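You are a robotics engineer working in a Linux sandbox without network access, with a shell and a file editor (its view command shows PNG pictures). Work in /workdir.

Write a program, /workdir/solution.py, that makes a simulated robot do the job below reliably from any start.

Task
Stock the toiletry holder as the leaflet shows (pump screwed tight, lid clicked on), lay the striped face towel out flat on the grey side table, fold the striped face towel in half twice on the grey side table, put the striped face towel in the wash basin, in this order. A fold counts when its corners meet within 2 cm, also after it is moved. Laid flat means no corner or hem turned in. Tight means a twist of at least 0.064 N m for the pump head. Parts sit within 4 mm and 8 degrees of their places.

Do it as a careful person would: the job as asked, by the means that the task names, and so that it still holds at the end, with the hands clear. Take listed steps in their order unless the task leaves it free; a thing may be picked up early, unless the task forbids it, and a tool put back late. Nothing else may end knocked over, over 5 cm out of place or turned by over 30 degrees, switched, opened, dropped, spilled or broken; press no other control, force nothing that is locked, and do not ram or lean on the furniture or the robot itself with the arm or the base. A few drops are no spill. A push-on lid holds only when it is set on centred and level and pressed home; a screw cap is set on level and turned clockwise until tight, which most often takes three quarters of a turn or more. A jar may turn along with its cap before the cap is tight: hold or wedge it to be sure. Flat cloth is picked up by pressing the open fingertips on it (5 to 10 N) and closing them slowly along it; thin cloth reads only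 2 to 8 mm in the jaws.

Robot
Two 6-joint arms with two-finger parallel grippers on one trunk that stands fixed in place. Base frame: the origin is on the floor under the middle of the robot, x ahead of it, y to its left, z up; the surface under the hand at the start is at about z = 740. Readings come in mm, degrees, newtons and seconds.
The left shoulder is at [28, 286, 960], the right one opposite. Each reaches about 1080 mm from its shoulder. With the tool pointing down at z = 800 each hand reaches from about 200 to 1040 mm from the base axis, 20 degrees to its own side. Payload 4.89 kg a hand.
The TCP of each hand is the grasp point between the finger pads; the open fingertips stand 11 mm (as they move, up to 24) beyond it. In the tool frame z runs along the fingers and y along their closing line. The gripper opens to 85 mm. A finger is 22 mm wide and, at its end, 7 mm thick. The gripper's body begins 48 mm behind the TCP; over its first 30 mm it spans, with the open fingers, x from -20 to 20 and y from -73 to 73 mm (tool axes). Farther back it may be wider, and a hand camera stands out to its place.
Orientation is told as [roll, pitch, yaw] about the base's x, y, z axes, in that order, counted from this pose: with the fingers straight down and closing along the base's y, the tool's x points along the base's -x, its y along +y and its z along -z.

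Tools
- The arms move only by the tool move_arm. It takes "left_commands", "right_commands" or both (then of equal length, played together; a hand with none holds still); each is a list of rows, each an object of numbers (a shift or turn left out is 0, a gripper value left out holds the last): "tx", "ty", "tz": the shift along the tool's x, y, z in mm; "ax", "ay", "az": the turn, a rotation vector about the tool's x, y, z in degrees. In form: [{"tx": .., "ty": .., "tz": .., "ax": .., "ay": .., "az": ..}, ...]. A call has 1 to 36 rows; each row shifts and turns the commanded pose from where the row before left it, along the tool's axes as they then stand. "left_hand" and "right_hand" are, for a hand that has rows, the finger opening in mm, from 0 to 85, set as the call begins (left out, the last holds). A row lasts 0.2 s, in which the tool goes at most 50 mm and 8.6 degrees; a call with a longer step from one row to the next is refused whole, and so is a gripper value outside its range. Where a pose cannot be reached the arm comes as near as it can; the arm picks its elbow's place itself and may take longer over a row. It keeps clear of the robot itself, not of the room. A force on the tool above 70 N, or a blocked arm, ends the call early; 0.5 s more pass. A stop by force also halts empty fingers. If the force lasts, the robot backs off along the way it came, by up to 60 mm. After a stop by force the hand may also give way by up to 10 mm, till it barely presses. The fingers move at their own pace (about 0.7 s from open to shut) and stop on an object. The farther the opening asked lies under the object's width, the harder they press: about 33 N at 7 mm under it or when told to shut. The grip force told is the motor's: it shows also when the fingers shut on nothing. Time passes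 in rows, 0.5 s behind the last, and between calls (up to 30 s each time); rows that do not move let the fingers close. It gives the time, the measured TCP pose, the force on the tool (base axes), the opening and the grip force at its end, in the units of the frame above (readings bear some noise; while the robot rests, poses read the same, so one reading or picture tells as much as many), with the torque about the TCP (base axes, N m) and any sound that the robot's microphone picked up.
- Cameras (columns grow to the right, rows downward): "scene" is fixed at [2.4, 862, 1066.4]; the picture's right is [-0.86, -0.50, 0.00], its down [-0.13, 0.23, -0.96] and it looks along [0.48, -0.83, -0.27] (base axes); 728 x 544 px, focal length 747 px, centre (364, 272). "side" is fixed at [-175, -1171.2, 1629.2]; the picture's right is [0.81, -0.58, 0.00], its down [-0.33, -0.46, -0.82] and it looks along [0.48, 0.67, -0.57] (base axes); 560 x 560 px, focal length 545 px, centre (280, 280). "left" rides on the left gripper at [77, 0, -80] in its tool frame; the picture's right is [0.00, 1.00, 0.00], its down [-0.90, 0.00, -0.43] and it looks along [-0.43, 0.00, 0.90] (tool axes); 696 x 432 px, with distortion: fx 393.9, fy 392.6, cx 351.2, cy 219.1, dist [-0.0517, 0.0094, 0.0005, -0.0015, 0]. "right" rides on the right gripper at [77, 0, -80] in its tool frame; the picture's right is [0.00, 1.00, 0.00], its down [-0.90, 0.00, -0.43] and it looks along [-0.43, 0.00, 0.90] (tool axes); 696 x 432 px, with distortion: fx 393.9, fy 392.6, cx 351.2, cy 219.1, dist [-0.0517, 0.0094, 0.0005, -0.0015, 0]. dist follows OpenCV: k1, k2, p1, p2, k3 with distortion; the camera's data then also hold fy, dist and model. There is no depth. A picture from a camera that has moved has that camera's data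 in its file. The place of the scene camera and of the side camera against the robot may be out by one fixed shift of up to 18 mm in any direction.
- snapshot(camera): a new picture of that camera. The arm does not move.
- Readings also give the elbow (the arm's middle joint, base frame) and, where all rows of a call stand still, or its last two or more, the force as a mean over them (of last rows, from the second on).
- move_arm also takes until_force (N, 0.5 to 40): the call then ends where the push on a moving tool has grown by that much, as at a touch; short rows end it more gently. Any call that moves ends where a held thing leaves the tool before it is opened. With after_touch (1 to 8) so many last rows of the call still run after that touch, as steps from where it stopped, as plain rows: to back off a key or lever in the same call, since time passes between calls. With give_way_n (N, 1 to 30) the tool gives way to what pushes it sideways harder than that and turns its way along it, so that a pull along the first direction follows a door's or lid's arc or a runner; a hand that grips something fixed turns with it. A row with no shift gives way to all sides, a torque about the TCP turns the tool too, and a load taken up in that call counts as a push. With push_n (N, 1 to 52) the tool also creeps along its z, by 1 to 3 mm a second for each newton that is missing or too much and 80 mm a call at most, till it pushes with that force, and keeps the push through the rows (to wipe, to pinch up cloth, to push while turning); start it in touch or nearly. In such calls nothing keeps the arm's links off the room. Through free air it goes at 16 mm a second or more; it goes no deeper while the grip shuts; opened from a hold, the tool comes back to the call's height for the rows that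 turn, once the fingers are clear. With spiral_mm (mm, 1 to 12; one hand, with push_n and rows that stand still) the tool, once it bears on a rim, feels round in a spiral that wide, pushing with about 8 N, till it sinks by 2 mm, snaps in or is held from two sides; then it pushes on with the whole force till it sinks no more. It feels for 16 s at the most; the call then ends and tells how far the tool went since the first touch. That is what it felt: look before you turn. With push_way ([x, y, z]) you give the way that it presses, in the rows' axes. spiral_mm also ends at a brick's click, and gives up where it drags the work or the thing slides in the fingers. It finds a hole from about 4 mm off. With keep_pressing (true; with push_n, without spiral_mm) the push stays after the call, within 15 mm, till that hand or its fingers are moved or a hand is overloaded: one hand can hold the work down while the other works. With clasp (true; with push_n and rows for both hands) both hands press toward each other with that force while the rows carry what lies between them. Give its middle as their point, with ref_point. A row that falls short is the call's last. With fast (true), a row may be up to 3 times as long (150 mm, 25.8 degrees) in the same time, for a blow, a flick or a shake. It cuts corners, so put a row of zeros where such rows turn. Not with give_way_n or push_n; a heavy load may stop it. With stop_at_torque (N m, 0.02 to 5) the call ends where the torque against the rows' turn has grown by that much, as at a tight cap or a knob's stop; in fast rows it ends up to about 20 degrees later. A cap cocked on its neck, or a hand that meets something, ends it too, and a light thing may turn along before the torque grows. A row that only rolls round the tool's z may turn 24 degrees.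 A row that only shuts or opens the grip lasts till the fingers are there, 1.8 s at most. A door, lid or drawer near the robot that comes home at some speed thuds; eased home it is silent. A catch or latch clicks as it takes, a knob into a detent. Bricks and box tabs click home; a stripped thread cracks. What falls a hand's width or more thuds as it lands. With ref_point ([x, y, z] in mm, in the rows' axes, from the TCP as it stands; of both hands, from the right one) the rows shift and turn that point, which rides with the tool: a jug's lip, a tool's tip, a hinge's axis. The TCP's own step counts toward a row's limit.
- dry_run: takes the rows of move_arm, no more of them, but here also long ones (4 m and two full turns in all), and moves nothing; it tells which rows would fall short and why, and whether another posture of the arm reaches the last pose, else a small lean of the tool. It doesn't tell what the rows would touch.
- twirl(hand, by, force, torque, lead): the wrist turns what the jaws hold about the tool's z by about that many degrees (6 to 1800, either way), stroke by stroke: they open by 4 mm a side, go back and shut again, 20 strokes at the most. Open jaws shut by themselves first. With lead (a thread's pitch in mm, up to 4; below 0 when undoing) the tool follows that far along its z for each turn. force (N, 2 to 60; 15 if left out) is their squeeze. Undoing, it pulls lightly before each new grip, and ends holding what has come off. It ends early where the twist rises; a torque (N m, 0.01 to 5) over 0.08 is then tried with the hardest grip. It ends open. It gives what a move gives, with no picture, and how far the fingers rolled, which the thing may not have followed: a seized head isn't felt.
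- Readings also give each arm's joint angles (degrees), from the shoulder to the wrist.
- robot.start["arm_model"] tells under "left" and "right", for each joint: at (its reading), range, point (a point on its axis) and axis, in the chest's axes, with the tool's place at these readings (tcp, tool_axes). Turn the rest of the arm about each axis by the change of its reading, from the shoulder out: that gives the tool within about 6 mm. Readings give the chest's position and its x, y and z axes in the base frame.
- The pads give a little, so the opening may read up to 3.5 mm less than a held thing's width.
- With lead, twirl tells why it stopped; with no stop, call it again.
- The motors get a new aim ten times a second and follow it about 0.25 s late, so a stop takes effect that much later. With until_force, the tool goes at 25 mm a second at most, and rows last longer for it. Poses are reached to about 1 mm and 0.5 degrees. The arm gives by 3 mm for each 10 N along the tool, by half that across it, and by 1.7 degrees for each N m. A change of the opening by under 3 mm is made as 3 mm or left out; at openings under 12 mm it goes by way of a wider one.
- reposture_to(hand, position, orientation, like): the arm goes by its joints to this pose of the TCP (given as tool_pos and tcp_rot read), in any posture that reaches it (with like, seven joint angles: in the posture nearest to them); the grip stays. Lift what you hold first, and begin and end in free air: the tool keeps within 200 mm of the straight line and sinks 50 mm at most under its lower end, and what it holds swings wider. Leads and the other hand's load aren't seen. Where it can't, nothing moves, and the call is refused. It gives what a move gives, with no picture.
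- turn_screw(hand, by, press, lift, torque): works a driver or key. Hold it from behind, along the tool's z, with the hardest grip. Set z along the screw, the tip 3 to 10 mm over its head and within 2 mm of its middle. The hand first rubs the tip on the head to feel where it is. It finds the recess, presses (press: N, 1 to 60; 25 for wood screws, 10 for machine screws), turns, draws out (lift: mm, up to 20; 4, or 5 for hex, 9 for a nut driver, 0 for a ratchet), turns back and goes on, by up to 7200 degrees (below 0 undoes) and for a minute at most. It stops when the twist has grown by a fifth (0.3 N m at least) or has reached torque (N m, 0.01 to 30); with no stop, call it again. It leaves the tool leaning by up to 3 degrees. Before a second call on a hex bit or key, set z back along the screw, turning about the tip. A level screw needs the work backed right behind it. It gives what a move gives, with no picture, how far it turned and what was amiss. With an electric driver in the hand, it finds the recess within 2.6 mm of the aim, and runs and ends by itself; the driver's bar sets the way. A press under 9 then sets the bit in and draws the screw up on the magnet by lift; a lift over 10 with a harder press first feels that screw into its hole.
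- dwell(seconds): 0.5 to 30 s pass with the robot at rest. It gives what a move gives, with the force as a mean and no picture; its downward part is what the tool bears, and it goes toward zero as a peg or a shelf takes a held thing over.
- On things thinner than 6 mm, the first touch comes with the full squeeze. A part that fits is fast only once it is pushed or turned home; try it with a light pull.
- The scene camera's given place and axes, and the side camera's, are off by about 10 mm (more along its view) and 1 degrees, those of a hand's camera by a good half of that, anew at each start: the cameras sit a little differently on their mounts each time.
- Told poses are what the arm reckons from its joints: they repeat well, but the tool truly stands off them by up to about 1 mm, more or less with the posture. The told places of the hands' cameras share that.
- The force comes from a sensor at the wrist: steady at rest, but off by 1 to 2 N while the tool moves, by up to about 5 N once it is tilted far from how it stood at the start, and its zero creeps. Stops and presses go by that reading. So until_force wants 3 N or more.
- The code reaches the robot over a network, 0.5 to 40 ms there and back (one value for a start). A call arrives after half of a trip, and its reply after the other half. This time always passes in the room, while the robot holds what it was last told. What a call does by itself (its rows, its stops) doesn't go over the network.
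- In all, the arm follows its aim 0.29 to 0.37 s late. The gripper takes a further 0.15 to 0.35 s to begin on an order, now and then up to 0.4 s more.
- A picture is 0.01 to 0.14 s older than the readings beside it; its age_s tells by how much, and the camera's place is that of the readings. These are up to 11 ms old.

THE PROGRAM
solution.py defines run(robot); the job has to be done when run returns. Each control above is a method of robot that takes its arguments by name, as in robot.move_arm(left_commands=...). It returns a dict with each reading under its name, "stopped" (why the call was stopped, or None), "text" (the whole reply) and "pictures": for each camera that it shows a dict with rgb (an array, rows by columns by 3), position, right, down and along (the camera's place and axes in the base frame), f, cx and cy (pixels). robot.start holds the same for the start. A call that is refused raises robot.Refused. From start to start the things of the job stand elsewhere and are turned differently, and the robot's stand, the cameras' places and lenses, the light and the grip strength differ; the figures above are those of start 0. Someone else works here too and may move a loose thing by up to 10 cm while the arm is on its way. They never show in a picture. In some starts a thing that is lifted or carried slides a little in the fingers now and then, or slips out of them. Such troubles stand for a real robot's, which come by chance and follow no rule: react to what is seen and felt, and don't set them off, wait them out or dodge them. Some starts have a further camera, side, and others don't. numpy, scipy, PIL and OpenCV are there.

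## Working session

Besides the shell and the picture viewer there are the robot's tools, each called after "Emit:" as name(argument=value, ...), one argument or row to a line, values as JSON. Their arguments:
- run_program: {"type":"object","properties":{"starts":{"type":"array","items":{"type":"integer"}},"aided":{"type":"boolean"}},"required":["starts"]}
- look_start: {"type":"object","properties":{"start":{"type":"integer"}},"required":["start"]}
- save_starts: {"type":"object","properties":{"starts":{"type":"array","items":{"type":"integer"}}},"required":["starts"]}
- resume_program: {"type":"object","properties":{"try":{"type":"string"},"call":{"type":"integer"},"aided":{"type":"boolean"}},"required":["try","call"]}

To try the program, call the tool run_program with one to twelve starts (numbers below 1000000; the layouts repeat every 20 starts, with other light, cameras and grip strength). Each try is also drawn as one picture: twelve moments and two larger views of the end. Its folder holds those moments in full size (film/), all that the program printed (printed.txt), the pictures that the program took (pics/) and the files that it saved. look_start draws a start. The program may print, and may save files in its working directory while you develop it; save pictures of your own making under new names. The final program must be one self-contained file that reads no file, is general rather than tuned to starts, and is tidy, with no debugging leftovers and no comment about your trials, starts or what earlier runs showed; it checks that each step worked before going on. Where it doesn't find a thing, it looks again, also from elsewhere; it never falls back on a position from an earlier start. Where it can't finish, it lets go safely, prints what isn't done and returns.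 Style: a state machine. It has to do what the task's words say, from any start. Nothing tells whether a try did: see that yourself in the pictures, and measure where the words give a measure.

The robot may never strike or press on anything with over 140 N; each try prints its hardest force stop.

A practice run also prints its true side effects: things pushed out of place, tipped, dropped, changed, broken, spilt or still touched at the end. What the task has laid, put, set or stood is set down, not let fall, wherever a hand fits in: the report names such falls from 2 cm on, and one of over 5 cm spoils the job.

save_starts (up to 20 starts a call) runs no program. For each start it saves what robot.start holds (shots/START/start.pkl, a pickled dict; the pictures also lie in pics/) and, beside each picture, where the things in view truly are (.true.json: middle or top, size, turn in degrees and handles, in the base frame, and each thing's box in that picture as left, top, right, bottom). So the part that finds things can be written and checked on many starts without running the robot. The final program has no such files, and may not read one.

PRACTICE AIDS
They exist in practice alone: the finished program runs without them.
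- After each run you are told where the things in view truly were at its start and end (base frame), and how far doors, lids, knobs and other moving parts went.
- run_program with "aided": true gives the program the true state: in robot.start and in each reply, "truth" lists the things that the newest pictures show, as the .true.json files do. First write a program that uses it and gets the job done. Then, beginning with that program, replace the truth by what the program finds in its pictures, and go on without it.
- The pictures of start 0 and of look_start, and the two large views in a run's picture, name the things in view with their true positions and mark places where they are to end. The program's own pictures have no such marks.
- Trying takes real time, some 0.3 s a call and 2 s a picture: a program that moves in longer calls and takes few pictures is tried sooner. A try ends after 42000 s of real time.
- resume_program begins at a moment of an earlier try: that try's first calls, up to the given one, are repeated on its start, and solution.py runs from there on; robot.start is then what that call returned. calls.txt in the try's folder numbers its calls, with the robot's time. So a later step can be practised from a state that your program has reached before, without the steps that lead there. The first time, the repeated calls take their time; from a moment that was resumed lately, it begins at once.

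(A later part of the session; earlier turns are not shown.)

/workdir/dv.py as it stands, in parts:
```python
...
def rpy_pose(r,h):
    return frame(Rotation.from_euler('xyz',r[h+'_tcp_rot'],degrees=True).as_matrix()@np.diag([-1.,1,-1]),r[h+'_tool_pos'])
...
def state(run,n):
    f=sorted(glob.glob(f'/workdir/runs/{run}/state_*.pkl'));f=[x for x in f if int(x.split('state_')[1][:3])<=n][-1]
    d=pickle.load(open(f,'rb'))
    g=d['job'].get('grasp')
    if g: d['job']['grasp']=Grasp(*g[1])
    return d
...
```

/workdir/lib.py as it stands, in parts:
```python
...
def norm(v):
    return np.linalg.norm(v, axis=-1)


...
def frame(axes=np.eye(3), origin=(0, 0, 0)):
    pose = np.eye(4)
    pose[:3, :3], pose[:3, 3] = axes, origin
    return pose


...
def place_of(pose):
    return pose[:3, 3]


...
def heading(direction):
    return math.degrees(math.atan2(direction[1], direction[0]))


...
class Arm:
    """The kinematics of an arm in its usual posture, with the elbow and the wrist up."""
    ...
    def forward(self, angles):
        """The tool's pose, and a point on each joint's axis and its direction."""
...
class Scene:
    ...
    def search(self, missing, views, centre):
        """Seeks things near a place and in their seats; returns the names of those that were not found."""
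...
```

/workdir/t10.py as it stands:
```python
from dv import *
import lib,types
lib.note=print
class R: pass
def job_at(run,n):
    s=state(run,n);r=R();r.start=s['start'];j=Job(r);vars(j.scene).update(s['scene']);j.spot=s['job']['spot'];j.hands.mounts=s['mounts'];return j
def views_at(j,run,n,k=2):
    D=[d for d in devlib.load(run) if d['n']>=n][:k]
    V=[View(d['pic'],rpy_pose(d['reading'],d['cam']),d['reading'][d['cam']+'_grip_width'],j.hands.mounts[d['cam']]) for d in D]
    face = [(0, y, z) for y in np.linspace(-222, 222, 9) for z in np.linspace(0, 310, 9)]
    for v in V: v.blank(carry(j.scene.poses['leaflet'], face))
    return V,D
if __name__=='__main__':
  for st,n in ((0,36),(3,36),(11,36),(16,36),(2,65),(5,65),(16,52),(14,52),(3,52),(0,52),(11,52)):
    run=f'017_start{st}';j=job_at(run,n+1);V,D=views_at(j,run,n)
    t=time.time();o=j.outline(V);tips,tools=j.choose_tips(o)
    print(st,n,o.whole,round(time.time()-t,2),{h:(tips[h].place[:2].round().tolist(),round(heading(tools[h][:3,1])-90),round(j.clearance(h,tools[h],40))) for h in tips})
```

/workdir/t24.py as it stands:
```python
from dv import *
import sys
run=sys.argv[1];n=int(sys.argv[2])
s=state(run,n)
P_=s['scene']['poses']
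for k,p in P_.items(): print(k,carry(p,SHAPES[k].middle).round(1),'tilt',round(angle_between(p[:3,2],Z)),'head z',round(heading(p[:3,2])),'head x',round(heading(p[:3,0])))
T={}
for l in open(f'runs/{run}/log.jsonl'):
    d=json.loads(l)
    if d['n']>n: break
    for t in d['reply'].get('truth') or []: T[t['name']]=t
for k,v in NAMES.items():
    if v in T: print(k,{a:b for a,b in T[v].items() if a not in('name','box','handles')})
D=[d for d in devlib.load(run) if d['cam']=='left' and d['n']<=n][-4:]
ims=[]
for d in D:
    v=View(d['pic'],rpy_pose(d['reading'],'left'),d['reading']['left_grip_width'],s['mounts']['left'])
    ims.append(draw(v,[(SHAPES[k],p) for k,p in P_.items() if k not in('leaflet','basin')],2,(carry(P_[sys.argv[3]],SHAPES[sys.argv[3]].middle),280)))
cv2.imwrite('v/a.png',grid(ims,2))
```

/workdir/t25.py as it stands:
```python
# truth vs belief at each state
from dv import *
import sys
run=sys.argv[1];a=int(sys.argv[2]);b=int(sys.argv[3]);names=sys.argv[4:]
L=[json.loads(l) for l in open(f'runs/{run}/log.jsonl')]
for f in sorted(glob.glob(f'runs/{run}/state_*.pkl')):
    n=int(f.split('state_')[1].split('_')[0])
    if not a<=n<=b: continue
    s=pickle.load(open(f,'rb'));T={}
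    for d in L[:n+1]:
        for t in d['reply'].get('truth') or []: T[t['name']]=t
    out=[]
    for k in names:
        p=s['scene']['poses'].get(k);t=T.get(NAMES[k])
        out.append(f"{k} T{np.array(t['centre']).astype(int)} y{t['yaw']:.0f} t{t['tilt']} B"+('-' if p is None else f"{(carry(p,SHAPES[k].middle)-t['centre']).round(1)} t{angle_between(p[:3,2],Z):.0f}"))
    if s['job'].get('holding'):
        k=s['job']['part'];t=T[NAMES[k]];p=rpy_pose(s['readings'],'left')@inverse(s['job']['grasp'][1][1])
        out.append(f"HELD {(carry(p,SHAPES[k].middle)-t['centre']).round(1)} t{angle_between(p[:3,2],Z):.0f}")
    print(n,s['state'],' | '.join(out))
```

View /workdir/v/a.png

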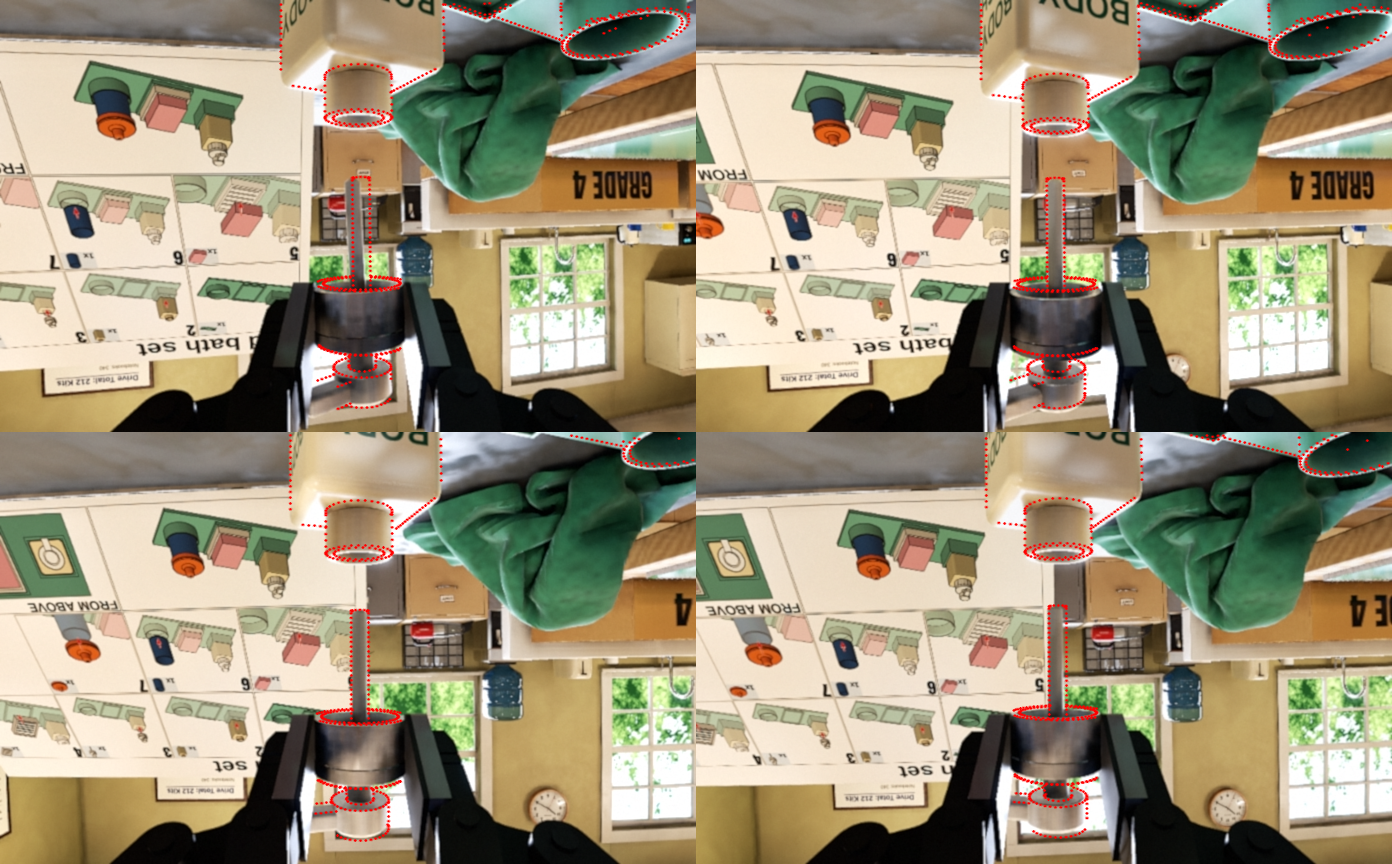

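```bash
cd /workdir; export OMP_NUM_THREADS=1 OPENBLAS_NUM_THREADS=1; python - <<'E'
import json,glob,re
L=[json.loads(l) for l in open('runs/027_start54/log.jsonl')]
for n in (46,48,93,94,95,119,120,121,167,168):
    r=L[n]['reply'];print(n,r['left_tool_pos'],r['left_tcp_rot'],r['left_joint angles'],r['left_elbow'],r['stopped'])
print(L[48]['reply']['text'][-700:])
print(json.dumps(L[0]['reply']['arm_model']['left']))
for f in sorted(glob.glob('runs/*/log.jsonl')):
    hits=[]
    for l in open(f):
        if 'leant' in l or 'blocked' in l or 'struck' in l:
            d=json.loads(l);r=d['reply']
            m=re.search(r'the \w+ \w+ (leant|struck)[^\n]*',r.get('text',''))
            hits.append((d['n'],m.group(0) if m else r['stopped'],r['left_tool_pos'],r['left_tcp_rot'],r['left_joint angles']))
    if hits: print(f,len(hits),hits[0])
E
```

```text
46 [644.9, 224.0, 903.0] [2.5, -64.8, 10.2] [15.9, 38.4, 0.0, 124.8, 225.0, 115.9, 12.0] [311.9, 341.1, 1292.8] None
48 [646.8, 227.0, 876.2] [1.6, -65.6, 10.5] [15.2, 43.2, 0.0, 124.3, 230.5, 114.8, 11.4] [339.2, 337.0, 1269.8] stopped in row 11 (left hand): the arm was blocked (forearm on something outside); the commanded pose is now the measured one
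93 [644.5, 225.6, 857.8] [2.9, -65.2, 7.0] [14.3, 45.8, 0.0, 124.6, 233.4, 112.1, 9.5] [353.2, 338.0, 1256.0] None
94 [646.1, 226.0, 860.1] [2.5, -65.7, 7.4] [14.3, 45.9, 0.0, 124.4, 233.9, 112.2, 9.5] [354.0, 338.1, 1256.0] stopped in row 4 (left hand): the arm was blocked (forearm on something outside); the commanded pose is now the measured one
95 [647.3, 226.7, 862.0] [2.0, -66.3, 8.0] [14.2, 46.0, 0.0, 124.3, 234.5, 112.2, 9.5] [355.1, 338.1, 1254.9] stopped in row 3 (left hand): the arm was blocked (forearm on something outside); the commanded pose is now the measured one
119 [643.5, 227.8, 856.0] [2.1, -65.3, -2.1] [9.0, 45.9, 0.0, 128.0, 238.9, 98.4, 2.9] [360.2, 365.8, 1256.0] None
120 [633.7, 225.4, 859.4] [2.2, -65.5, -2.3] [9.5, 45.3, 0.0, 129.3, 239.9, 98.8, 3.0] [356.9, 363.1, 1258.9] stopped in row 6 (left hand): the arm was blocked (forearm on something outside); the commanded pose is now the measured one
121 [636.9, 228.8, 849.1] [3.1, -67.4, -6.5] [7.0, 48.6, 0.0, 129.0, 244.9, 93.6, 0.2] [376.0, 374.0, 1241.2] None
167 [643.0, 227.1, 846.0] [2.2, -65.2, 0.3] [10.4, 47.4, 0.0, 126.9, 238.9, 101.9, 4.6] [367.0, 356.1, 1248.0] stopped in row 9 (left hand): the force on the tool changed by as much as was asked; the commanded pose now lies on the row's line, as far along as the tool got
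168 [644.8, 235.8, 846.0] [1.5, -64.6, -29.3] [-7.6, 46.0, 0.0, 131.0, 236.8, 58.6, -17.6] [364.3, 453.9, 1255.0] None
1269.8]
right_tool_pos: [420.1, -520.1, 1099.7]
right_tcp_rot: [0.0, 0.0, 0.0]
right_ft_force: [0.9, -0.1, 0.6]
right_moment: [0.02, 0.12, 0.02]
right_grip_width: 85.3
right_grip_force: 0.1
right_joint angles: [-36.5, -19.6, 0.0, 112.3, 92.7, 90.0, -36.5]
right_elbow: [-50.0, -329.0, 1360.0]
left joints allow a turn about the tool's z of: [180.0, -160.0]
the left forearm leant on something, up to 78 N
chest position: [0.2, 0.0, 960.1]
chest axes: [[1.0, 0.0, -0.0001], [0.0, 1.0, 0.0], [0.0001, 0.0, 1.0]]
hardest press of base, trunk or arm so far: 78 N
stops so far: 1
stopped in row 11 (left hand): the arm was blocked (forearm on something outside); the commanded pose is now the measured one
{"at": [-12.35, 15.81, 0.0, 81.99, 97.78, 90.0, -12.33], "range": [[-170.0, 170.0], [-95.0, 112.0], [0.0, 0.0], [2.0, 164.0], [-66.0, 273.0], [-170.0, 170.0], [-175.0, 175.0]], "point": [[60.0, 420.0, 0.0], [89.5, 285.2, 0.0], [89.5, 285.2, 0.0], [174.6, 437.9, 408.9], [554.0, 521.0, 355.7], [581.2, 396.9, 355.7], [678.8, 418.3, 255.7]], "axis": [[0.0, 0.0, -1.0], [-0.2138, 0.9769, 0.0], [0.0, 0.0, 0.0], [-0.2138, 0.9769, 0.0], [0.2138, -0.9769, 0.0], [0.9769, 0.2138, -0.0003], [0.0003, 0.0001, 1.0]], "slides": [false, false, false, false, false, false, false], "tcp": [678.8, 418.2, 113.7], "tool_axes": [[-1.0, -0.0003, 0.0003], [-0.0003, 1.0, -0.0001], [-0.0003, -0.0001, -1.0]]}
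runs/015_start35/log.jsonl 2 (78, 'the left forearm leant on something, up to 78 N', [573.0, 361.7, 866.4], [0.3, -65.7, 40.9], [10.9, 42.0, 0.0, 132.8, 228.5, 136.0, 27.7])
runs/017_start11/log.jsonl 1 (57, 'stopped in row 1 (left hand): the arm was blocked (hand on the other arm); the commanded pose is now the measured one', [646.7, -16.9, 942.1], [-4.4, -5.9, -133.2], [24.7, 38.2, 0.0, 66.7, 98.9, 85.8, -108.9])
runs/027_start46/log.jsonl 2 (787, 'the right wrist leant on something, up to 7 N', [450.0, 381.9, 1078.4], [0.0, 0.2, 0.1], [-14.4, -16.4, 0.0, 113.3, 96.7, 90.1, -14.3])
runs/027_start50/log.jsonl 2 (332, 'the right wrist leant on something, up to 8 N', [449.0, 381.4, 1079.1], [-0.1, -0.2, 0.1], [-14.5, -16.8, 0.0, 113.5, 96.9, 89.9, -14.4])
runs/027_start54/log.jsonl 9 (48, 'the left forearm leant on something, up to 78 N', [646.8, 227.0, 876.2], [1.6, -65.6, 10.5], [15.2, 43.2, 0.0, 124.3, 230.5, 114.8, 11.4])
```

```bash
cd /workdir; export OMP_NUM_THREADS=1 OPENBLAS_NUM_THREADS=1; cat > t26.py <<'E'
from dv import *
import re
def arm_of(L,h):
    r=L[0]['reply'];chest=frame(np.transpose(r['chest axes']),r['chest position'])
    return Arm(r['arm_model'][h],chest,rpy_pose(r,h))
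for run,h,ns in (('027_start54','left',(48,93,94,96,119,120,121,122,167,168)),('015_start35','left',(77,78,79,80)),('027_start46','right',(786,787,788)),('027_start50','right',(331,332,333))):
    L=[json.loads(l) for l in open(f'runs/{run}/log.jsonl')];arm=arm_of(L,h)
    for n in ns:
        r=L[n]['reply']
        if h+'_joint angles' not in r: continue
        a=np.delete(r[h+'_joint angles'],2);pose,pts,ax=arm.forward(a)
        T={}
        for d in L[:n+1]:
            for t in d['reply'].get('truth') or []: T[t['name']]=t
        m=re.search(r'leant[^\n]*',r['text'])
        near=[(k[:8],np.array(t['centre']).astype(int).tolist(),t['foot_top_z'][1]) for k,t in T.items() if 'centre' in t and 'foot_top_z' in t and min(norm(np.array(t['centre'][:2])-p[:2]) for p in pts[3:5])<130]
        print(run,n,r[h+'_tool_pos'],r[h+'_tcp_rot'],'j5',pts[3].round(),'j6',pts[4].round(),m and m.group(0),near)
E
python t26.py
```

```text
027_start54 48 [646.8, 227.0, 876.2] [1.6, -65.6, 10.5] j5 [421. 315. 887.] j6 [388. 192. 887.] leant on something, up to 78 N [('soap dis', [523, 303, 755], 764.0), ('sipping ', [417, 265, 781], 816.0), ('spout li', [416, 384, 761], 776.0)]
027_start54 93 [644.5, 225.6, 857.8] [2.9, -65.2, 7.0] j5 [417. 322. 870.] j6 [386. 199. 870.] leant on something, up to 55 N [('soap dis', [523, 303, 755], 764.0), ('sipping ', [417, 266, 781], 817.0), ('spout li', [416, 384, 761], 776.0)]
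027_start54 94 [646.1, 226.0, 860.1] [2.5, -65.7, 7.4] j5 [418. 322. 869.] j6 [387. 198. 869.] leant on something, up to 81 N [('soap dis', [523, 303, 755], 764.0), ('sipping ', [418, 265, 780], 816.0), ('spout li', [416, 384, 761], 776.0)]
027_start54 96 [647.6, 226.3, 918.1] [2.3, -66.0, 7.7] j5 [419. 321. 927.] j6 [387. 198. 927.] leant on something, up to 45 N [('soap dis', [523, 303, 755], 764.0), ('sipping ', [419, 264, 781], 816.0), ('spout li', [416, 384, 761], 776.0)]
027_start54 119 [643.5, 227.8, 856.0] [2.1, -65.3, -2.1] j5 [402. 359. 866.] j6 [382. 233. 866.] None [('sipping ', [419, 264, 781], 816.0), ('spout li', [416, 384, 761], 776.0)]
027_start54 120 [633.7, 225.4, 859.4] [2.2, -65.5, -2.3] j5 [393. 357. 869.] j6 [372. 232. 869.] leant on something, up to 73 N [('sipping ', [419, 265, 781], 816.0), ('spout li', [416, 384, 761], 776.0)]
027_start54 121 [636.9, 228.8, 849.1] [3.1, -67.4, -6.5] j5 [392. 372. 849.] j6 [376. 246. 850.] leant on something, up to 67 N [('guest so', [459, 478, 757], 768.0), ('sipping ', [426, 261, 781], 816.0), ('spout li', [417, 384, 761], 776.0)]
027_start54 122 [639.2, 229.4, 905.9] [2.8, -66.8, -6.2] j5 [393. 373. 910.] j6 [378. 247. 910.] leant on something, up to 29 N [('guest so', [459, 478, 757], 768.0), ('sipping ', [427, 261, 781], 816.0), ('spout li', [417, 384, 761], 776.0)]
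027_start54 167 [643.0, 227.1, 846.0] [2.2, -65.2, 0.3] j5 [405. 350. 858.] j6 [382. 225. 858.] None [('soap dis', [524, 303, 755], 764.0), ('sipping ', [427, 261, 781], 816.0), ('spout li', [417, 384, 761], 776.0)]
027_start54 168 [644.8, 235.8, 846.0] [1.5, -64.6, -29.3] j5 [384. 456. 864.] j6 [401. 330. 864.] leant on something, up to 9 N [('soap dis', [524, 303, 755], 764.0), ('guest so', [459, 478, 757], 768.0), ('sipping ', [426, 262, 781], 816.0), ('spout li', [417, 384, 761], 776.0)]
015_start35 77 [573.5, 357.1, 858.7] [-0.3, -65.7, 41.3] j5 [374. 349. 878.] j6 [348. 225. 878.] None [('soap dis', [440, 195, 755], 764.0), ('guest so', [307, 362, 757], 768.0), ('sipping ', [338, 190, 781], 816.0), ('spout li', [325, 271, 761], 776.0), ('pump sta', [440, 281, 771], 796.0), ('toiletry', [460, 275, 743], 746.0)]
015_start35 78 [573.0, 361.7, 866.4] [0.3, -65.7, 40.9] j5 [373. 353. 885.] j6 [349. 228. 885.] leant on something, up to 78 N [('soap dis', [440, 195, 755], 764.0), ('guest so', [307, 362, 757], 768.0), ('sipping ', [338, 190, 781], 816.0), ('spout li', [325, 271, 761], 776.0), ('pump sta', [440, 281, 771], 796.0), ('toiletry', [460, 275, 743], 746.0)]
015_start35 79 [572.7, 366.4, 868.1] [-0.5, -65.9, 41.6] j5 [372. 357. 885.] j6 [349. 232. 885.] leant on something, up to 73 N [('soap dis', [440, 195, 755], 764.0), ('guest so', [307, 362, 757], 768.0), ('sipping ', [338, 190, 781], 816.0), ('spout li', [325, 271, 761], 776.0), ('pump sta', [440, 281, 771], 796.0), ('toiletry', [460, 275, 743], 746.0)]
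015_start35 80 [572.4, 367.0, 928.0] [-0.3, -65.9, 41.4] j5 [371. 357. 945.] j6 [348. 232. 945.] None [('soap dis', [440, 195, 755], 764.0), ('guest so', [307, 362, 757], 768.0), ('sipping ', [338, 190, 781], 816.0), ('spout li', [325, 271, 761], 776.0), ('pump sta', [440, 281, 771], 796.0), ('toiletry', [460, 275, 743], 746.0)]
027_start46 786 [468.4, 178.9, 861.6] [-19.9, 0.0, -0.4] j5 [ 503.  105. 1116.] j6 [ 406.  188. 1116.] None []
027_start46 787 [469.0, 178.9, 862.2] [-19.9, 0.0, -0.4] j5 [ 503.  106. 1117.] j6 [ 407.  189. 1117.] leant on something, up to 7 N []
027_start46 788 [468.3, 178.9, 959.9] [-19.8, 0.0, -0.4] j5 [ 502.  105. 1215.] j6 [ 406.  188. 1215.] leant on something, up to 8 N []
027_start50 331 [480.2, 181.8, 860.7] [-20.1, -0.6, -1.1] j5 [ 512.  109. 1114.] j6 [ 416.  193. 1114.] None []
027_start50 332 [480.9, 181.4, 861.1] [-20.1, -0.6, -1.2] j5 [ 512.  109. 1115.] j6 [ 416.  193. 1115.] leant on something, up to 8 N []
027_start50 333 [480.5, 182.1, 959.4] [-20.1, -0.6, -1.1] j5 [ 512.  110. 1212.] j6 [ 417.  193. 1212.] leant on something, up to 26 N []
```

```bash
cd /workdir; export OMP_NUM_THREADS=1 OPENBLAS_NUM_THREADS=1; cat > t27.py <<'E'
import json,glob,re,sys
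N=dict(holder='toiletry holder',bottle='body wash bottle',pump='pump head',dish='soap dish',soap='guest soap',beaker='sipping beaker',lid='spout lid')
for f in sorted(glob.glob(f'runs/{sys.argv[1]}*/log.jsonl')):
    if not any('left the tool' in l for l in open(f)): continue
    L=[json.loads(l) for l in open(f)]
    try: notes=[l.split() for l in open(f.replace('log.jsonl','notes.txt')) if l.startswith('==')]
    except: notes=[]
    c=0
    for d in L:
        r=d['reply']
        if 'left the tool' in str(r.get('stopped')):
            st=[x for x in notes if len(x)>3 and x[3].isdigit() and int(x[3])<d['n']]
            st=st[-1][1:3] if st else None
            c+=1
            if c>4: continue
            out=''
            if st and st[1] in N and st[0] in('take','bring','seat','put_aside','recover'):
                def tr(n):
                    T={}
                    for e in L[:n+1]:
                        for t in e['reply'].get('truth') or []: T[t['name']]=t
                    t=T.get(N[st[1]]);return t and (t['centre'],t['yaw'],t['tilt'])
                out=(tr(d['n']-1),tr(d['n']+3))
            print(f[5:-10],d['n'],st,r['stopped'][11:32],r['left_grip_width'],r['right_grip_width'],out)
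E
python t27.py 0
```

```text
004_start0 8 None row 3 (right hand): t 4.3 0.0 
004_start3 8 None row 4 (left hand): th 0.0 6.5 
006_start17 7 None row 16 (right hand):  2.9 0.0 
013_start18 47 ['put_aside', 'pump'] row 5 (left hand): th 0.0 85.2 (([438.0, 276.0, 814.0], -34.0, 89), ([430.0, 301.0, 759.0], 2.0, 90))
014_start11 544 ['take', 'bottle'] row 4 (left hand): th 30.8 85.2 (([423.0, 247.0, 766.0], -1.0, 90), ([423.0, 247.0, 766.0], -49.0, 90))
014_start16 19 ['bring', 'bottle'] row 5 (left hand): th 32.5 85.0 (([421.0, 486.0, 842.0], 127.0, 0), ([452.0, 481.0, 787.0], 118.0, 0))
014_start4 285 ['press', 'lid'] row 3 (left hand): th 25.5 85.3 
014_start4 327 ['press', 'lid'] row 4 (left hand): th 16.4 85.3 
014_start4 368 ['press', 'lid'] row 4 (left hand): th 25.5 85.3 
014_start4 388 ['press', 'lid'] row 2 (left hand): th 25.2 85.3 
014_start5 246 ['press', 'lid'] row 3 (left hand): th 16.5 85.2 
014_start5 280 ['put_aside', 'lid'] row 16 (left hand): t 55.5 85.2 (([600.0, 428.0, 886.0], -85.0, 0), ([594.0, 427.0, 854.0], -89.0, 27))
015_start28 95 ['take', 'dish'] row 4 (left hand): th 71.5 85.1 (([495.0, 198.0, 755.0], -88.0, 0), ([495.0, 198.0, 755.0], -88.0, 0))
015_start35 18 ['take', 'bottle'] row 4 (left hand): th 30.8 85.2 (([487.0, 361.0, 787.0], -120.0, 0), ([487.0, 360.0, 787.0], -121.0, 0))
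015_start35 57 ['bring', 'pump'] row 8 (left hand): th 20.8 85.2 (([463.0, 296.0, 819.0], 123.0, 108), ([483.0, 367.0, 759.0], 116.0, 90))
015_start35 101 ['bring', 'pump'] row 5 (left hand): th 20.0 85.2 (([483.0, 368.0, 813.0], 116.0, 90), ([495.0, 301.0, 759.0], 97.0, 90))
015_start35 233 ['take', 'soap'] row 4 (left hand): th 58.4 85.2 (([479.0, 196.0, 757.0], -47.0, 0), ([479.0, 196.0, 757.0], -45.0, 0))
017_start1 44 ['spread', 'None'] row 15 (right hand):  2.4 0.0 
017_start11 45 ['spread', 'bottle'] row 31 (right hand):  2.0 0.0 
017_start16 87 ['stow', 'bottle'] row 5 (right hand): t 85.0 0.0 
017_start17 44 ['spread', 'bottle'] row 3 (left hand): th 0.4 4.0 
017_start4 57 ['spread', 'bottle'] row 16 (right hand):  2.3 0.0 
017_start7 44 ['spread', 'bottle'] row 4 (left hand): th 0.0 4.5 
017_start8 44 ['spread', 'bottle'] row 14 (right hand):  2.0 0.0 
018_start0 45 ['lay', 'bottle'] row 15 (right hand):  2.3 0.0 
018_start16 62 ['lay', 'bottle'] row 3 (right hand): t 2.8 0.0 
018_start17 79 ['lay', 'bottle'] row 3 (right hand): t 2.3 0.0 
018_start2 113 ['lay', 'bottle'] row 13 (left hand): t 0.0 4.4 
018_start5 65 ['lay', 'bottle'] row 3 (right hand): t 2.5 0.0 
018_start7 82 ['lay', 'bottle'] row 13 (left hand): t 0.0 2.8 
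019_start0 101 ['trail', 'bottle'] row 3 (left hand): th 0.0 85.1 
022_start0 121 ['lay', 'bottle'] row 6 (right hand): t 3.6 0.0 
022_start0 142 ['lay', 'bottle'] row 6 (right hand): t 2.9 0.7 
022_start1 65 ['lay', 'None'] row 14 (left hand): t 0.0 3.2 
022_start1 84 ['lay', 'None'] row 11 (left hand): t 0.8 4.8 
022_start1 134 ['lay', 'None'] row 3 (right hand): t 3.2 0.0 
022_start11 96 ['lay', 'bottle'] row 3 (right hand): t 2.9 0.8 
022_start11 116 ['lay', 'bottle'] row 9 (right hand): t 6.8 0.0 
022_start11 134 ['lay', 'bottle'] row 3 (right hand): t 4.4 0.8 
022_start18 66 ['lay', 'bottle'] row 2 (left hand): th 0.0 3.2 
023_start15 46 ['lay', 'bottle'] row 13 (right hand):  2.3 0.0 
023_start15 107 ['lay', 'bottle'] row 3 (right hand): t 2.3 4.9 
026_start1 45 ['lay', 'None'] row 15 (right hand):  2.4 0.4 
026_start11 53 ['lay', 'bottle'] row 7 (left hand): th 0.0 3.2 
026_start11 125 ['spread', 'bottle'] row 2 (left hand): th 23.7 24.4 
027_start44 141 ['take', 'soap'] row 4 (left hand): th 59.7 85.1 (([461.0, 386.0, 757.0], 12.0, 0), ([461.0, 386.0, 757.0], 11.0, 0))
027_start46 512 ['lay', 'lid'] row 19 (left hand): t 0.0 2.4 
027_start53 348 ['press', 'lid'] row 4 (left hand): th 38.0 85.1 
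027_start53 369 ['press', 'lid'] row 4 (left hand): th 38.3 85.1 
027_start53 734 ['press', 'lid'] row 4 (left hand): th 38.3 85.1 
027_start53 786 ['press', 'lid'] row 4 (left hand): th 37.0 85.1 
027_start54 218 ['bring', 'dish'] row 17 (left hand): t 72.4 85.3 (([524.0, 304.0, 810.0], 11.0, 0), ([662.0, 299.0, 768.0], -92.0, 1))
```

```bash
cd /workdir; export OMP_NUM_THREADS=1 OPENBLAS_NUM_THREADS=1; python t24.py 027_start54 269 dish >o1.txt; head -12 o1.txt; sed -n '196,250p' runs/027_start54/notes.txt | grep -v "track\|sits" | cut -c1-150
```

```text
leaflet [900.9  26.3 857.3] tilt 18 head z 1 head x 1
holder [692.2 305.  761. ] tilt 1 head z -82 head x 67
beaker [426.8 262.7 780.4] tilt 0 head z 21 head x -11
soap [458.9 477.9 756.8] tilt 3 head z 101 head x -93
lid [417.9 383.8 761.7] tilt 2 head z 2 head x -87
stand [540.  381.2 771. ] tilt 0 head z -38 head x 0
bottle [661.3 231.1 792. ] tilt 1 head z -83 head x 68
pump [661.1 226.4 822. ] tilt 1 head z -83 head x 9
dish [661.  299.4 769. ] tilt 7 head z 177 head x 88
holder {'centre': [692.0, 305.0, 762.0], 'size': [220.0, 96.0, 35.0], 'yaw': 67.0, 'tilt': 1, 'foot_top_z': [741.0, 782.0]}
bottle {'centre': [661.0, 230.0, 793.0], 'size': [40.0, 40.0, 83.0], 'yaw': -25.0, 'tilt': 1, 'foot_top_z': [751.0, 835.0]}
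pump {'centre': [662.0, 226.0, 823.0], 'size': [29.0, 36.0, 69.0], 'yaw': 9.0, 'tilt': 1, 'foot_top_z': [788.0, 857.0]}
== take dish 269 455.5
plan dish 1.0 True 80 85 7 1
  confirm dish 0.34 0.86 1.6 [ 1.2 -0.1 -0. ] [-0.  -0.3  2.3]
  grip 72.4 0.0 [-0.7 -0.3  0. ] [ 0.04 -0.2  -0.38]
!! the fingers did not close on the dish as planned
== recover dish 274 465.0
== survey dish 276 467.6
  find dish 0.2
  find dish 0.22
  find dish 0.34
  find dish 0.49
== take dish 309 509.1
!! there is no way to take the dish
== recover dish 309 509.1
== survey dish 309 509.1
== take dish 317 520.5
!! there is no way to take the dish
== recover dish 317 520.5
== survey dish 317 520.5
  find dish 0.22
  find dish 0.17
  find dish 0.26
  find dish 0.26
  find dish 0.11
  misfit dish [-4.  -2.2 -4.5] 15.4
== take dish 357 574.4
!! there is no way to take the dish
== recover dish 357 574.4
== survey dish 357 574.4
```

View /workdir/v/a.png

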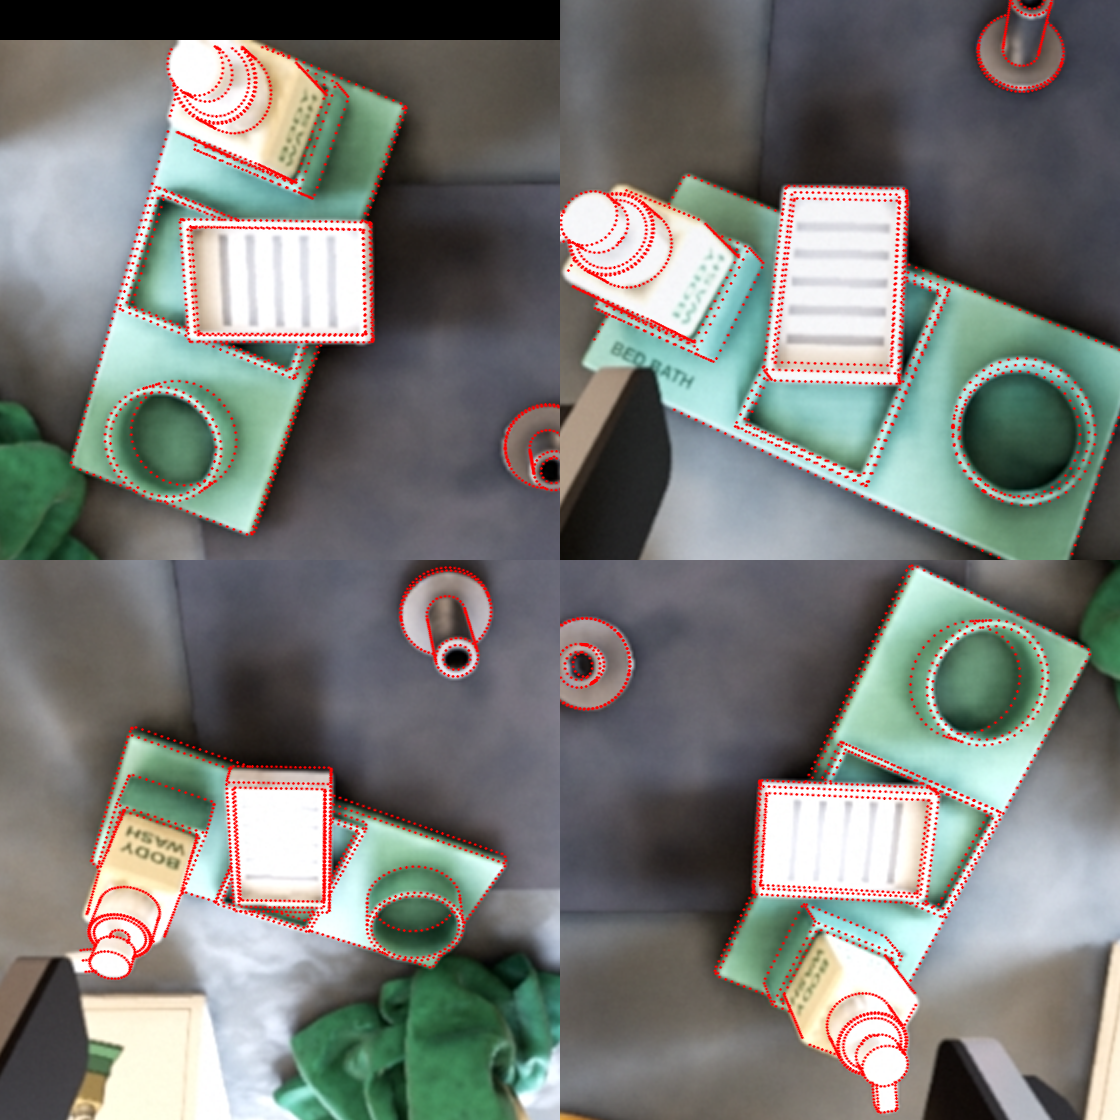

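```bash
cd /workdir; export OMP_NUM_THREADS=1 OPENBLAS_NUM_THREADS=1; python t25.py 027_start54 300 460 dish | grep take; python - <<'E'
from dv import *
for n in (309,317,357):
    s=state('027_start54',n);p=s['scene']['poses']['dish'];print(place_of(p),p[:3,2],heading(p[:3,0]))
E
cat devlib.py
```

```text
309 take dish T[667 297 768] y-92 t1 B[ 178.1 -158.9  -12.5] t18
317 take dish T[667 297 768] y-92 t1 B[ 182.6 -159.   -16.9] t21
357 take dish T[667 297 768] y-92 t1 B[ 23.2   1.2 -12.8] t14
381 take dish T[667 297 768] y-92 t1 B[-2.3 -1.7  3.8] t15
405 take dish T[671 296 768] y-93 t1 B[ 17.7   9.  -14. ] t6
[847.97 138.26 746.93] [-0.32 -0.02  0.95] 1.2085981313217682
[852.81 137.82 742.72] [-0.36  0.02  0.93] -0.05037459259447092
[690.91 296.21 746.49] [-0.08  0.22  0.97] 71.09267865388529
import json,glob,cv2,numpy as np
from scipy.spatial.transform import Rotation
np.set_printoptions(suppress=True,precision=2,linewidth=200)
def load(run):
    """list of dicts: cam, pic (as the robot gives it), reading (last reply with poses), truth, n, file"""
    files=sorted(f for f in glob.glob(f'/workdir/runs/{run}/pics/*.png') if '/000_' not in f)
    L=[json.loads(l) for l in open(f'/workdir/runs/{run}/log.jsonl')]
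    snaps=[d for d in L if d['name']=='snapshot']
    files=files[len(files)-len(snaps):] if len(files)>=len(snaps) else files
    out=[];last=None;k=0
    for d in L:
        r=d['reply']
        if 'left_tool_pos' in r: last=r
        if d['name']=='snapshot':
            c=d['args']['camera']; p={a:(np.array(b) if isinstance(b,list) else b) for a,b in r['cams'][c].items()}
            if k>=len(files): break
            p['rgb']=cv2.imread(files[k])[:,:,::-1].copy()
            out.append(dict(cam=c,pic=p,reading=last,truth={t['name']:t for t in r.get('truth',[])},n=d['n'],file=files[k])); k+=1
    return out
```

```bash
cd /workdir; export OMP_NUM_THREADS=1 OPENBLAS_NUM_THREADS=1; cat t8.py; for s in 41; do awk '/== map_towel/{f=1} f' runs/027_start$s/notes.txt | cut -c1-230 | head -60; done
```

```text
from t10 import *
import sys,re
def picture(o,t,H=170,W=250,sc=1,k=0,mid=None):
    mid=o.middle if mid is None else mid
    g=np.stack(np.meshgrid(-np.arange(-H,H,1./sc),-np.arange(-W,W,1./sc),[0.],indexing='ij'),-1)[:,:,0]+[mid[0],mid[1],743]
    ims=[cv2.remap(v.rgb[:,:,::-1],v.project(g).astype(np.float32),None,cv2.INTER_CUBIC) for v in o.views[:2]]
    im=ims[0]
    if k==2 and len(ims)>1: im[:,int(W*sc):]=ims[1][:,int(W*sc):]
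    if k==1: im=ims[-1]
    U=lambda q:(int(round(sc*(W-(q[1]-mid[1])))),int(round(sc*(H-(q[0]-mid[0])))))
    for p in o.points[::3]: cv2.circle(im,U(p),0,(255,0,0),-1)
    if t:
        for i,c in enumerate(t['own_corners']): cv2.circle(im,U(c),3,(0,255,0),1);cv2.putText(im,f'{c[2]-740:.0f}',U(c),0,.4,(0,255,0))
    return im,U
def states(run,names):
    return [(m[1],int(m[2])) for m in (re.match(r'== (\w+) \w+ (\d+)',l) for l in open(f'runs/{run}/notes.txt')) if m and m[1] in names]
def shown(run,n,**k):
    j=job_at(run,n);V,D=views_at(j,run,n+1);o=j.outline(V)
    t=next((d['truth']['striped face towel'] for d in D if 'striped face towel' in d['truth']),None)
    im,U=picture(o,t,**k)
    cv2.putText(im,f'{run[4:]} {n} u{o.unevenness():.1f} {t and t["lies_open"]}',(5,15),0,.5,(255,255,255))
    return im
if __name__=='__main__':
    lib.note=lambda *a:None
    ims=[]
    for a in sys.argv[2:]:
        st,lo,hi=map(int,a.split(':'));run=f'{sys.argv[1]}_start{st}'
        for name,n in states(run,('spread',))[lo:hi]: ims.append(shown(run,n,k=2))
    cv2.imwrite('v/a.png',grid(ims,4))
== map_towel lid 255 404.9
  basin (array([ 469.15, -450.11,  741.74]), 6.257496730638637) 0.3682253392744946
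  room [ 456.5  -140.21  740.  ] -78.0989284352915 -78.0989284352915
== make_room lid 266 417.4
  basin (array([ 472.68, -451.11,  740.02]), 6.236334832775915) 0.40375971436585584
  pushed None [-0.1  1.7  0. ]
== make_room lid 276 437.5
  basin (array([ 480.  , -528.75,  740.1 ]), 0.34545301721588273) 0.38260392911039465
== spread lid 282 444.4
  towel True 31278.0 [[370.5, -7.0], [394.0, -218.2], [505.4, -246.7], [531.0, -18.8]] 147.4 [194. 225.]
  tips [(397.0, -216.0, 17, False), (507.0, -245.0, 120, False), (531.0, -19.0, -121, True), (370.0, -7.0, -52, True)]
  chosen {'left': (370.0, -7.0, 38), 'right': (507.0, -245.0, -150)} []
  hover left [1.9 0.3]
  hover right [-2.4 -1.2]
  pressed [(np.float64(7.0), [0.8, -1.1, -1.1]), (np.float64(5.8), [0.2, 0.8, -0.7])]
  pinched [(2.9, [1.6, -1.7, -0.4]), (3.5, [-0.2, 1.4, -0.1])]
== lay lid 292 457.4
  stretched 382 [-0.2 -2.3 -0.4] [-0.3  3.  -0.4]
  taut 382 [-0.2 -2.3 -0.4] [-0.3  3.  -0.4] 2.3 3.5
  >> opened (590,61,3) (579,-351,4) (327,-338,23) (316,57,15) spread 485 1.0
  let go [(23.5, [314.4, 54.7, 771.0], [-0.2, -0.8, -0.2]), (23.5, [318.6, -331.3, 772.1], [0.2, 1.2, 0.2])]
  >> lay (590,61,3) (579,-351,4) (312,-345,17) (314,59,9) spread 492 1.0
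== spread lid 300 482.1
  towel True 115903.0 [[310.0, 62.8], [305.1, -352.5], [581.3, -353.3], [590.0, 61.5]] 7.6 [285. 421.]
== fold_long lid 305 486.2
  clear [25, 25]
  hover left [0.5 0.6]
  hover right [-1.1 -0.2]
  pressed [(np.float64(6.3), [-0.0, 0.5, 2.1]), (np.float64(5.7), [0.1, -0.2, 2.9])]
  pinched [(4.3, [-0.9, 0.2, 4.8]), (4.3, [-0.7, 0.1, 5.0])]
  mate left [310.    62.76] 42 [19.83 -0.78]
  mate right [ 305.09 -352.53] 44 [12.52 -0.5 ]
  let go [(4.3, [366.0, 53.6, 780.7], [0.0, -0.3, -0.1]), (4.3, [355.1, -327.8, 780.9], [0.2, 1.1, 0.3])]
  >> fold_long (331,61,17) (325,-336,24) (324,-347,14) (327,60,9) spread 408 0.52
== fold_short lid 318 505.3
  towel True 58097.0 [[328.0, 62.3], [319.4, -349.8], [460.5, -356.9], [462.2, 65.1]] 73.3 [147. 420.]
  clear [18]
  hover right [3.  1.9]
  pressed [(np.float64(7.2), [0.2, 1.3, -0.4])]
  pinched [(7.5, [1.0, 1.0, 3.9])]
  mate right [327.98  62.34] 42 [ -0.28 -10.86]
  let go [(6.7, [392.2, 24.1, 791.2], [0.1, 0.9, 0.7])]
  >> fold_short w 29.6 mid [328  48 752] -tip [-64  33 -86] | [ 2  1 -3] [-1  1  2] [ 1 -1  9] [-2  0 -9] spread 4 18
== return_basin lid 334 529.0
  basin (array([ 480.14, -528.58,  739.89]), 0.39544047470480187) 0.39299132777213847
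  pushed None [-0.1  0.  -0.4]
== return_basin lid 345 550.1
  basin (array([ 480.09, -451.71,  739.96]), -0.146155635069468) 0.39547693794368377
== stow lid 351 557.1
  towel True 26222.0 [[326.3, 49.5], [314.1, -134.5], [468.9, -129.0], [465.4, 46.7]] 139.6 [153. 190.]
  clear 42 -1
  clear 49 25
  hover right [-2.4 -2.7]
  pressed [(np.float64(8.2), [0.6, -1.2, -0.6])]
  pinched [(10.4, [2.3, -0.9, 6.1])]
  >> pinched    w 10.4 mid [338  36 767] -tip [-4  5 18] | [ 2  2 -3] [0 0 0] [-6 -1 16] [  4   0 -14] spread 9 31
  >> hanging    w 9.3 mid [ 410  -35 1054] -tip [ 0  2 20] | [ 2  3 -3] [0 0 0] [-2 -4 17] [  0   2 -14] spread 9 32
  let go 9.3 [ 562.8 -396.7  783.5] [-1.9 -0.2  4.7]
  >> down       w 9.3 mid [ 566 -397  779] -tip [ 3  0 20] | [ 4 -5 -3] [ 0  2 -1] [-6  7 18] [  2  -3 -14] spread 15 34
  >> stow       w 40.3 mid [ 585 -378  755] -tip [  23   18 -122] | [ 0 -4 -2] [1 0 3] [0 4 7] [ 0 -2 -8] spread 8 16
```

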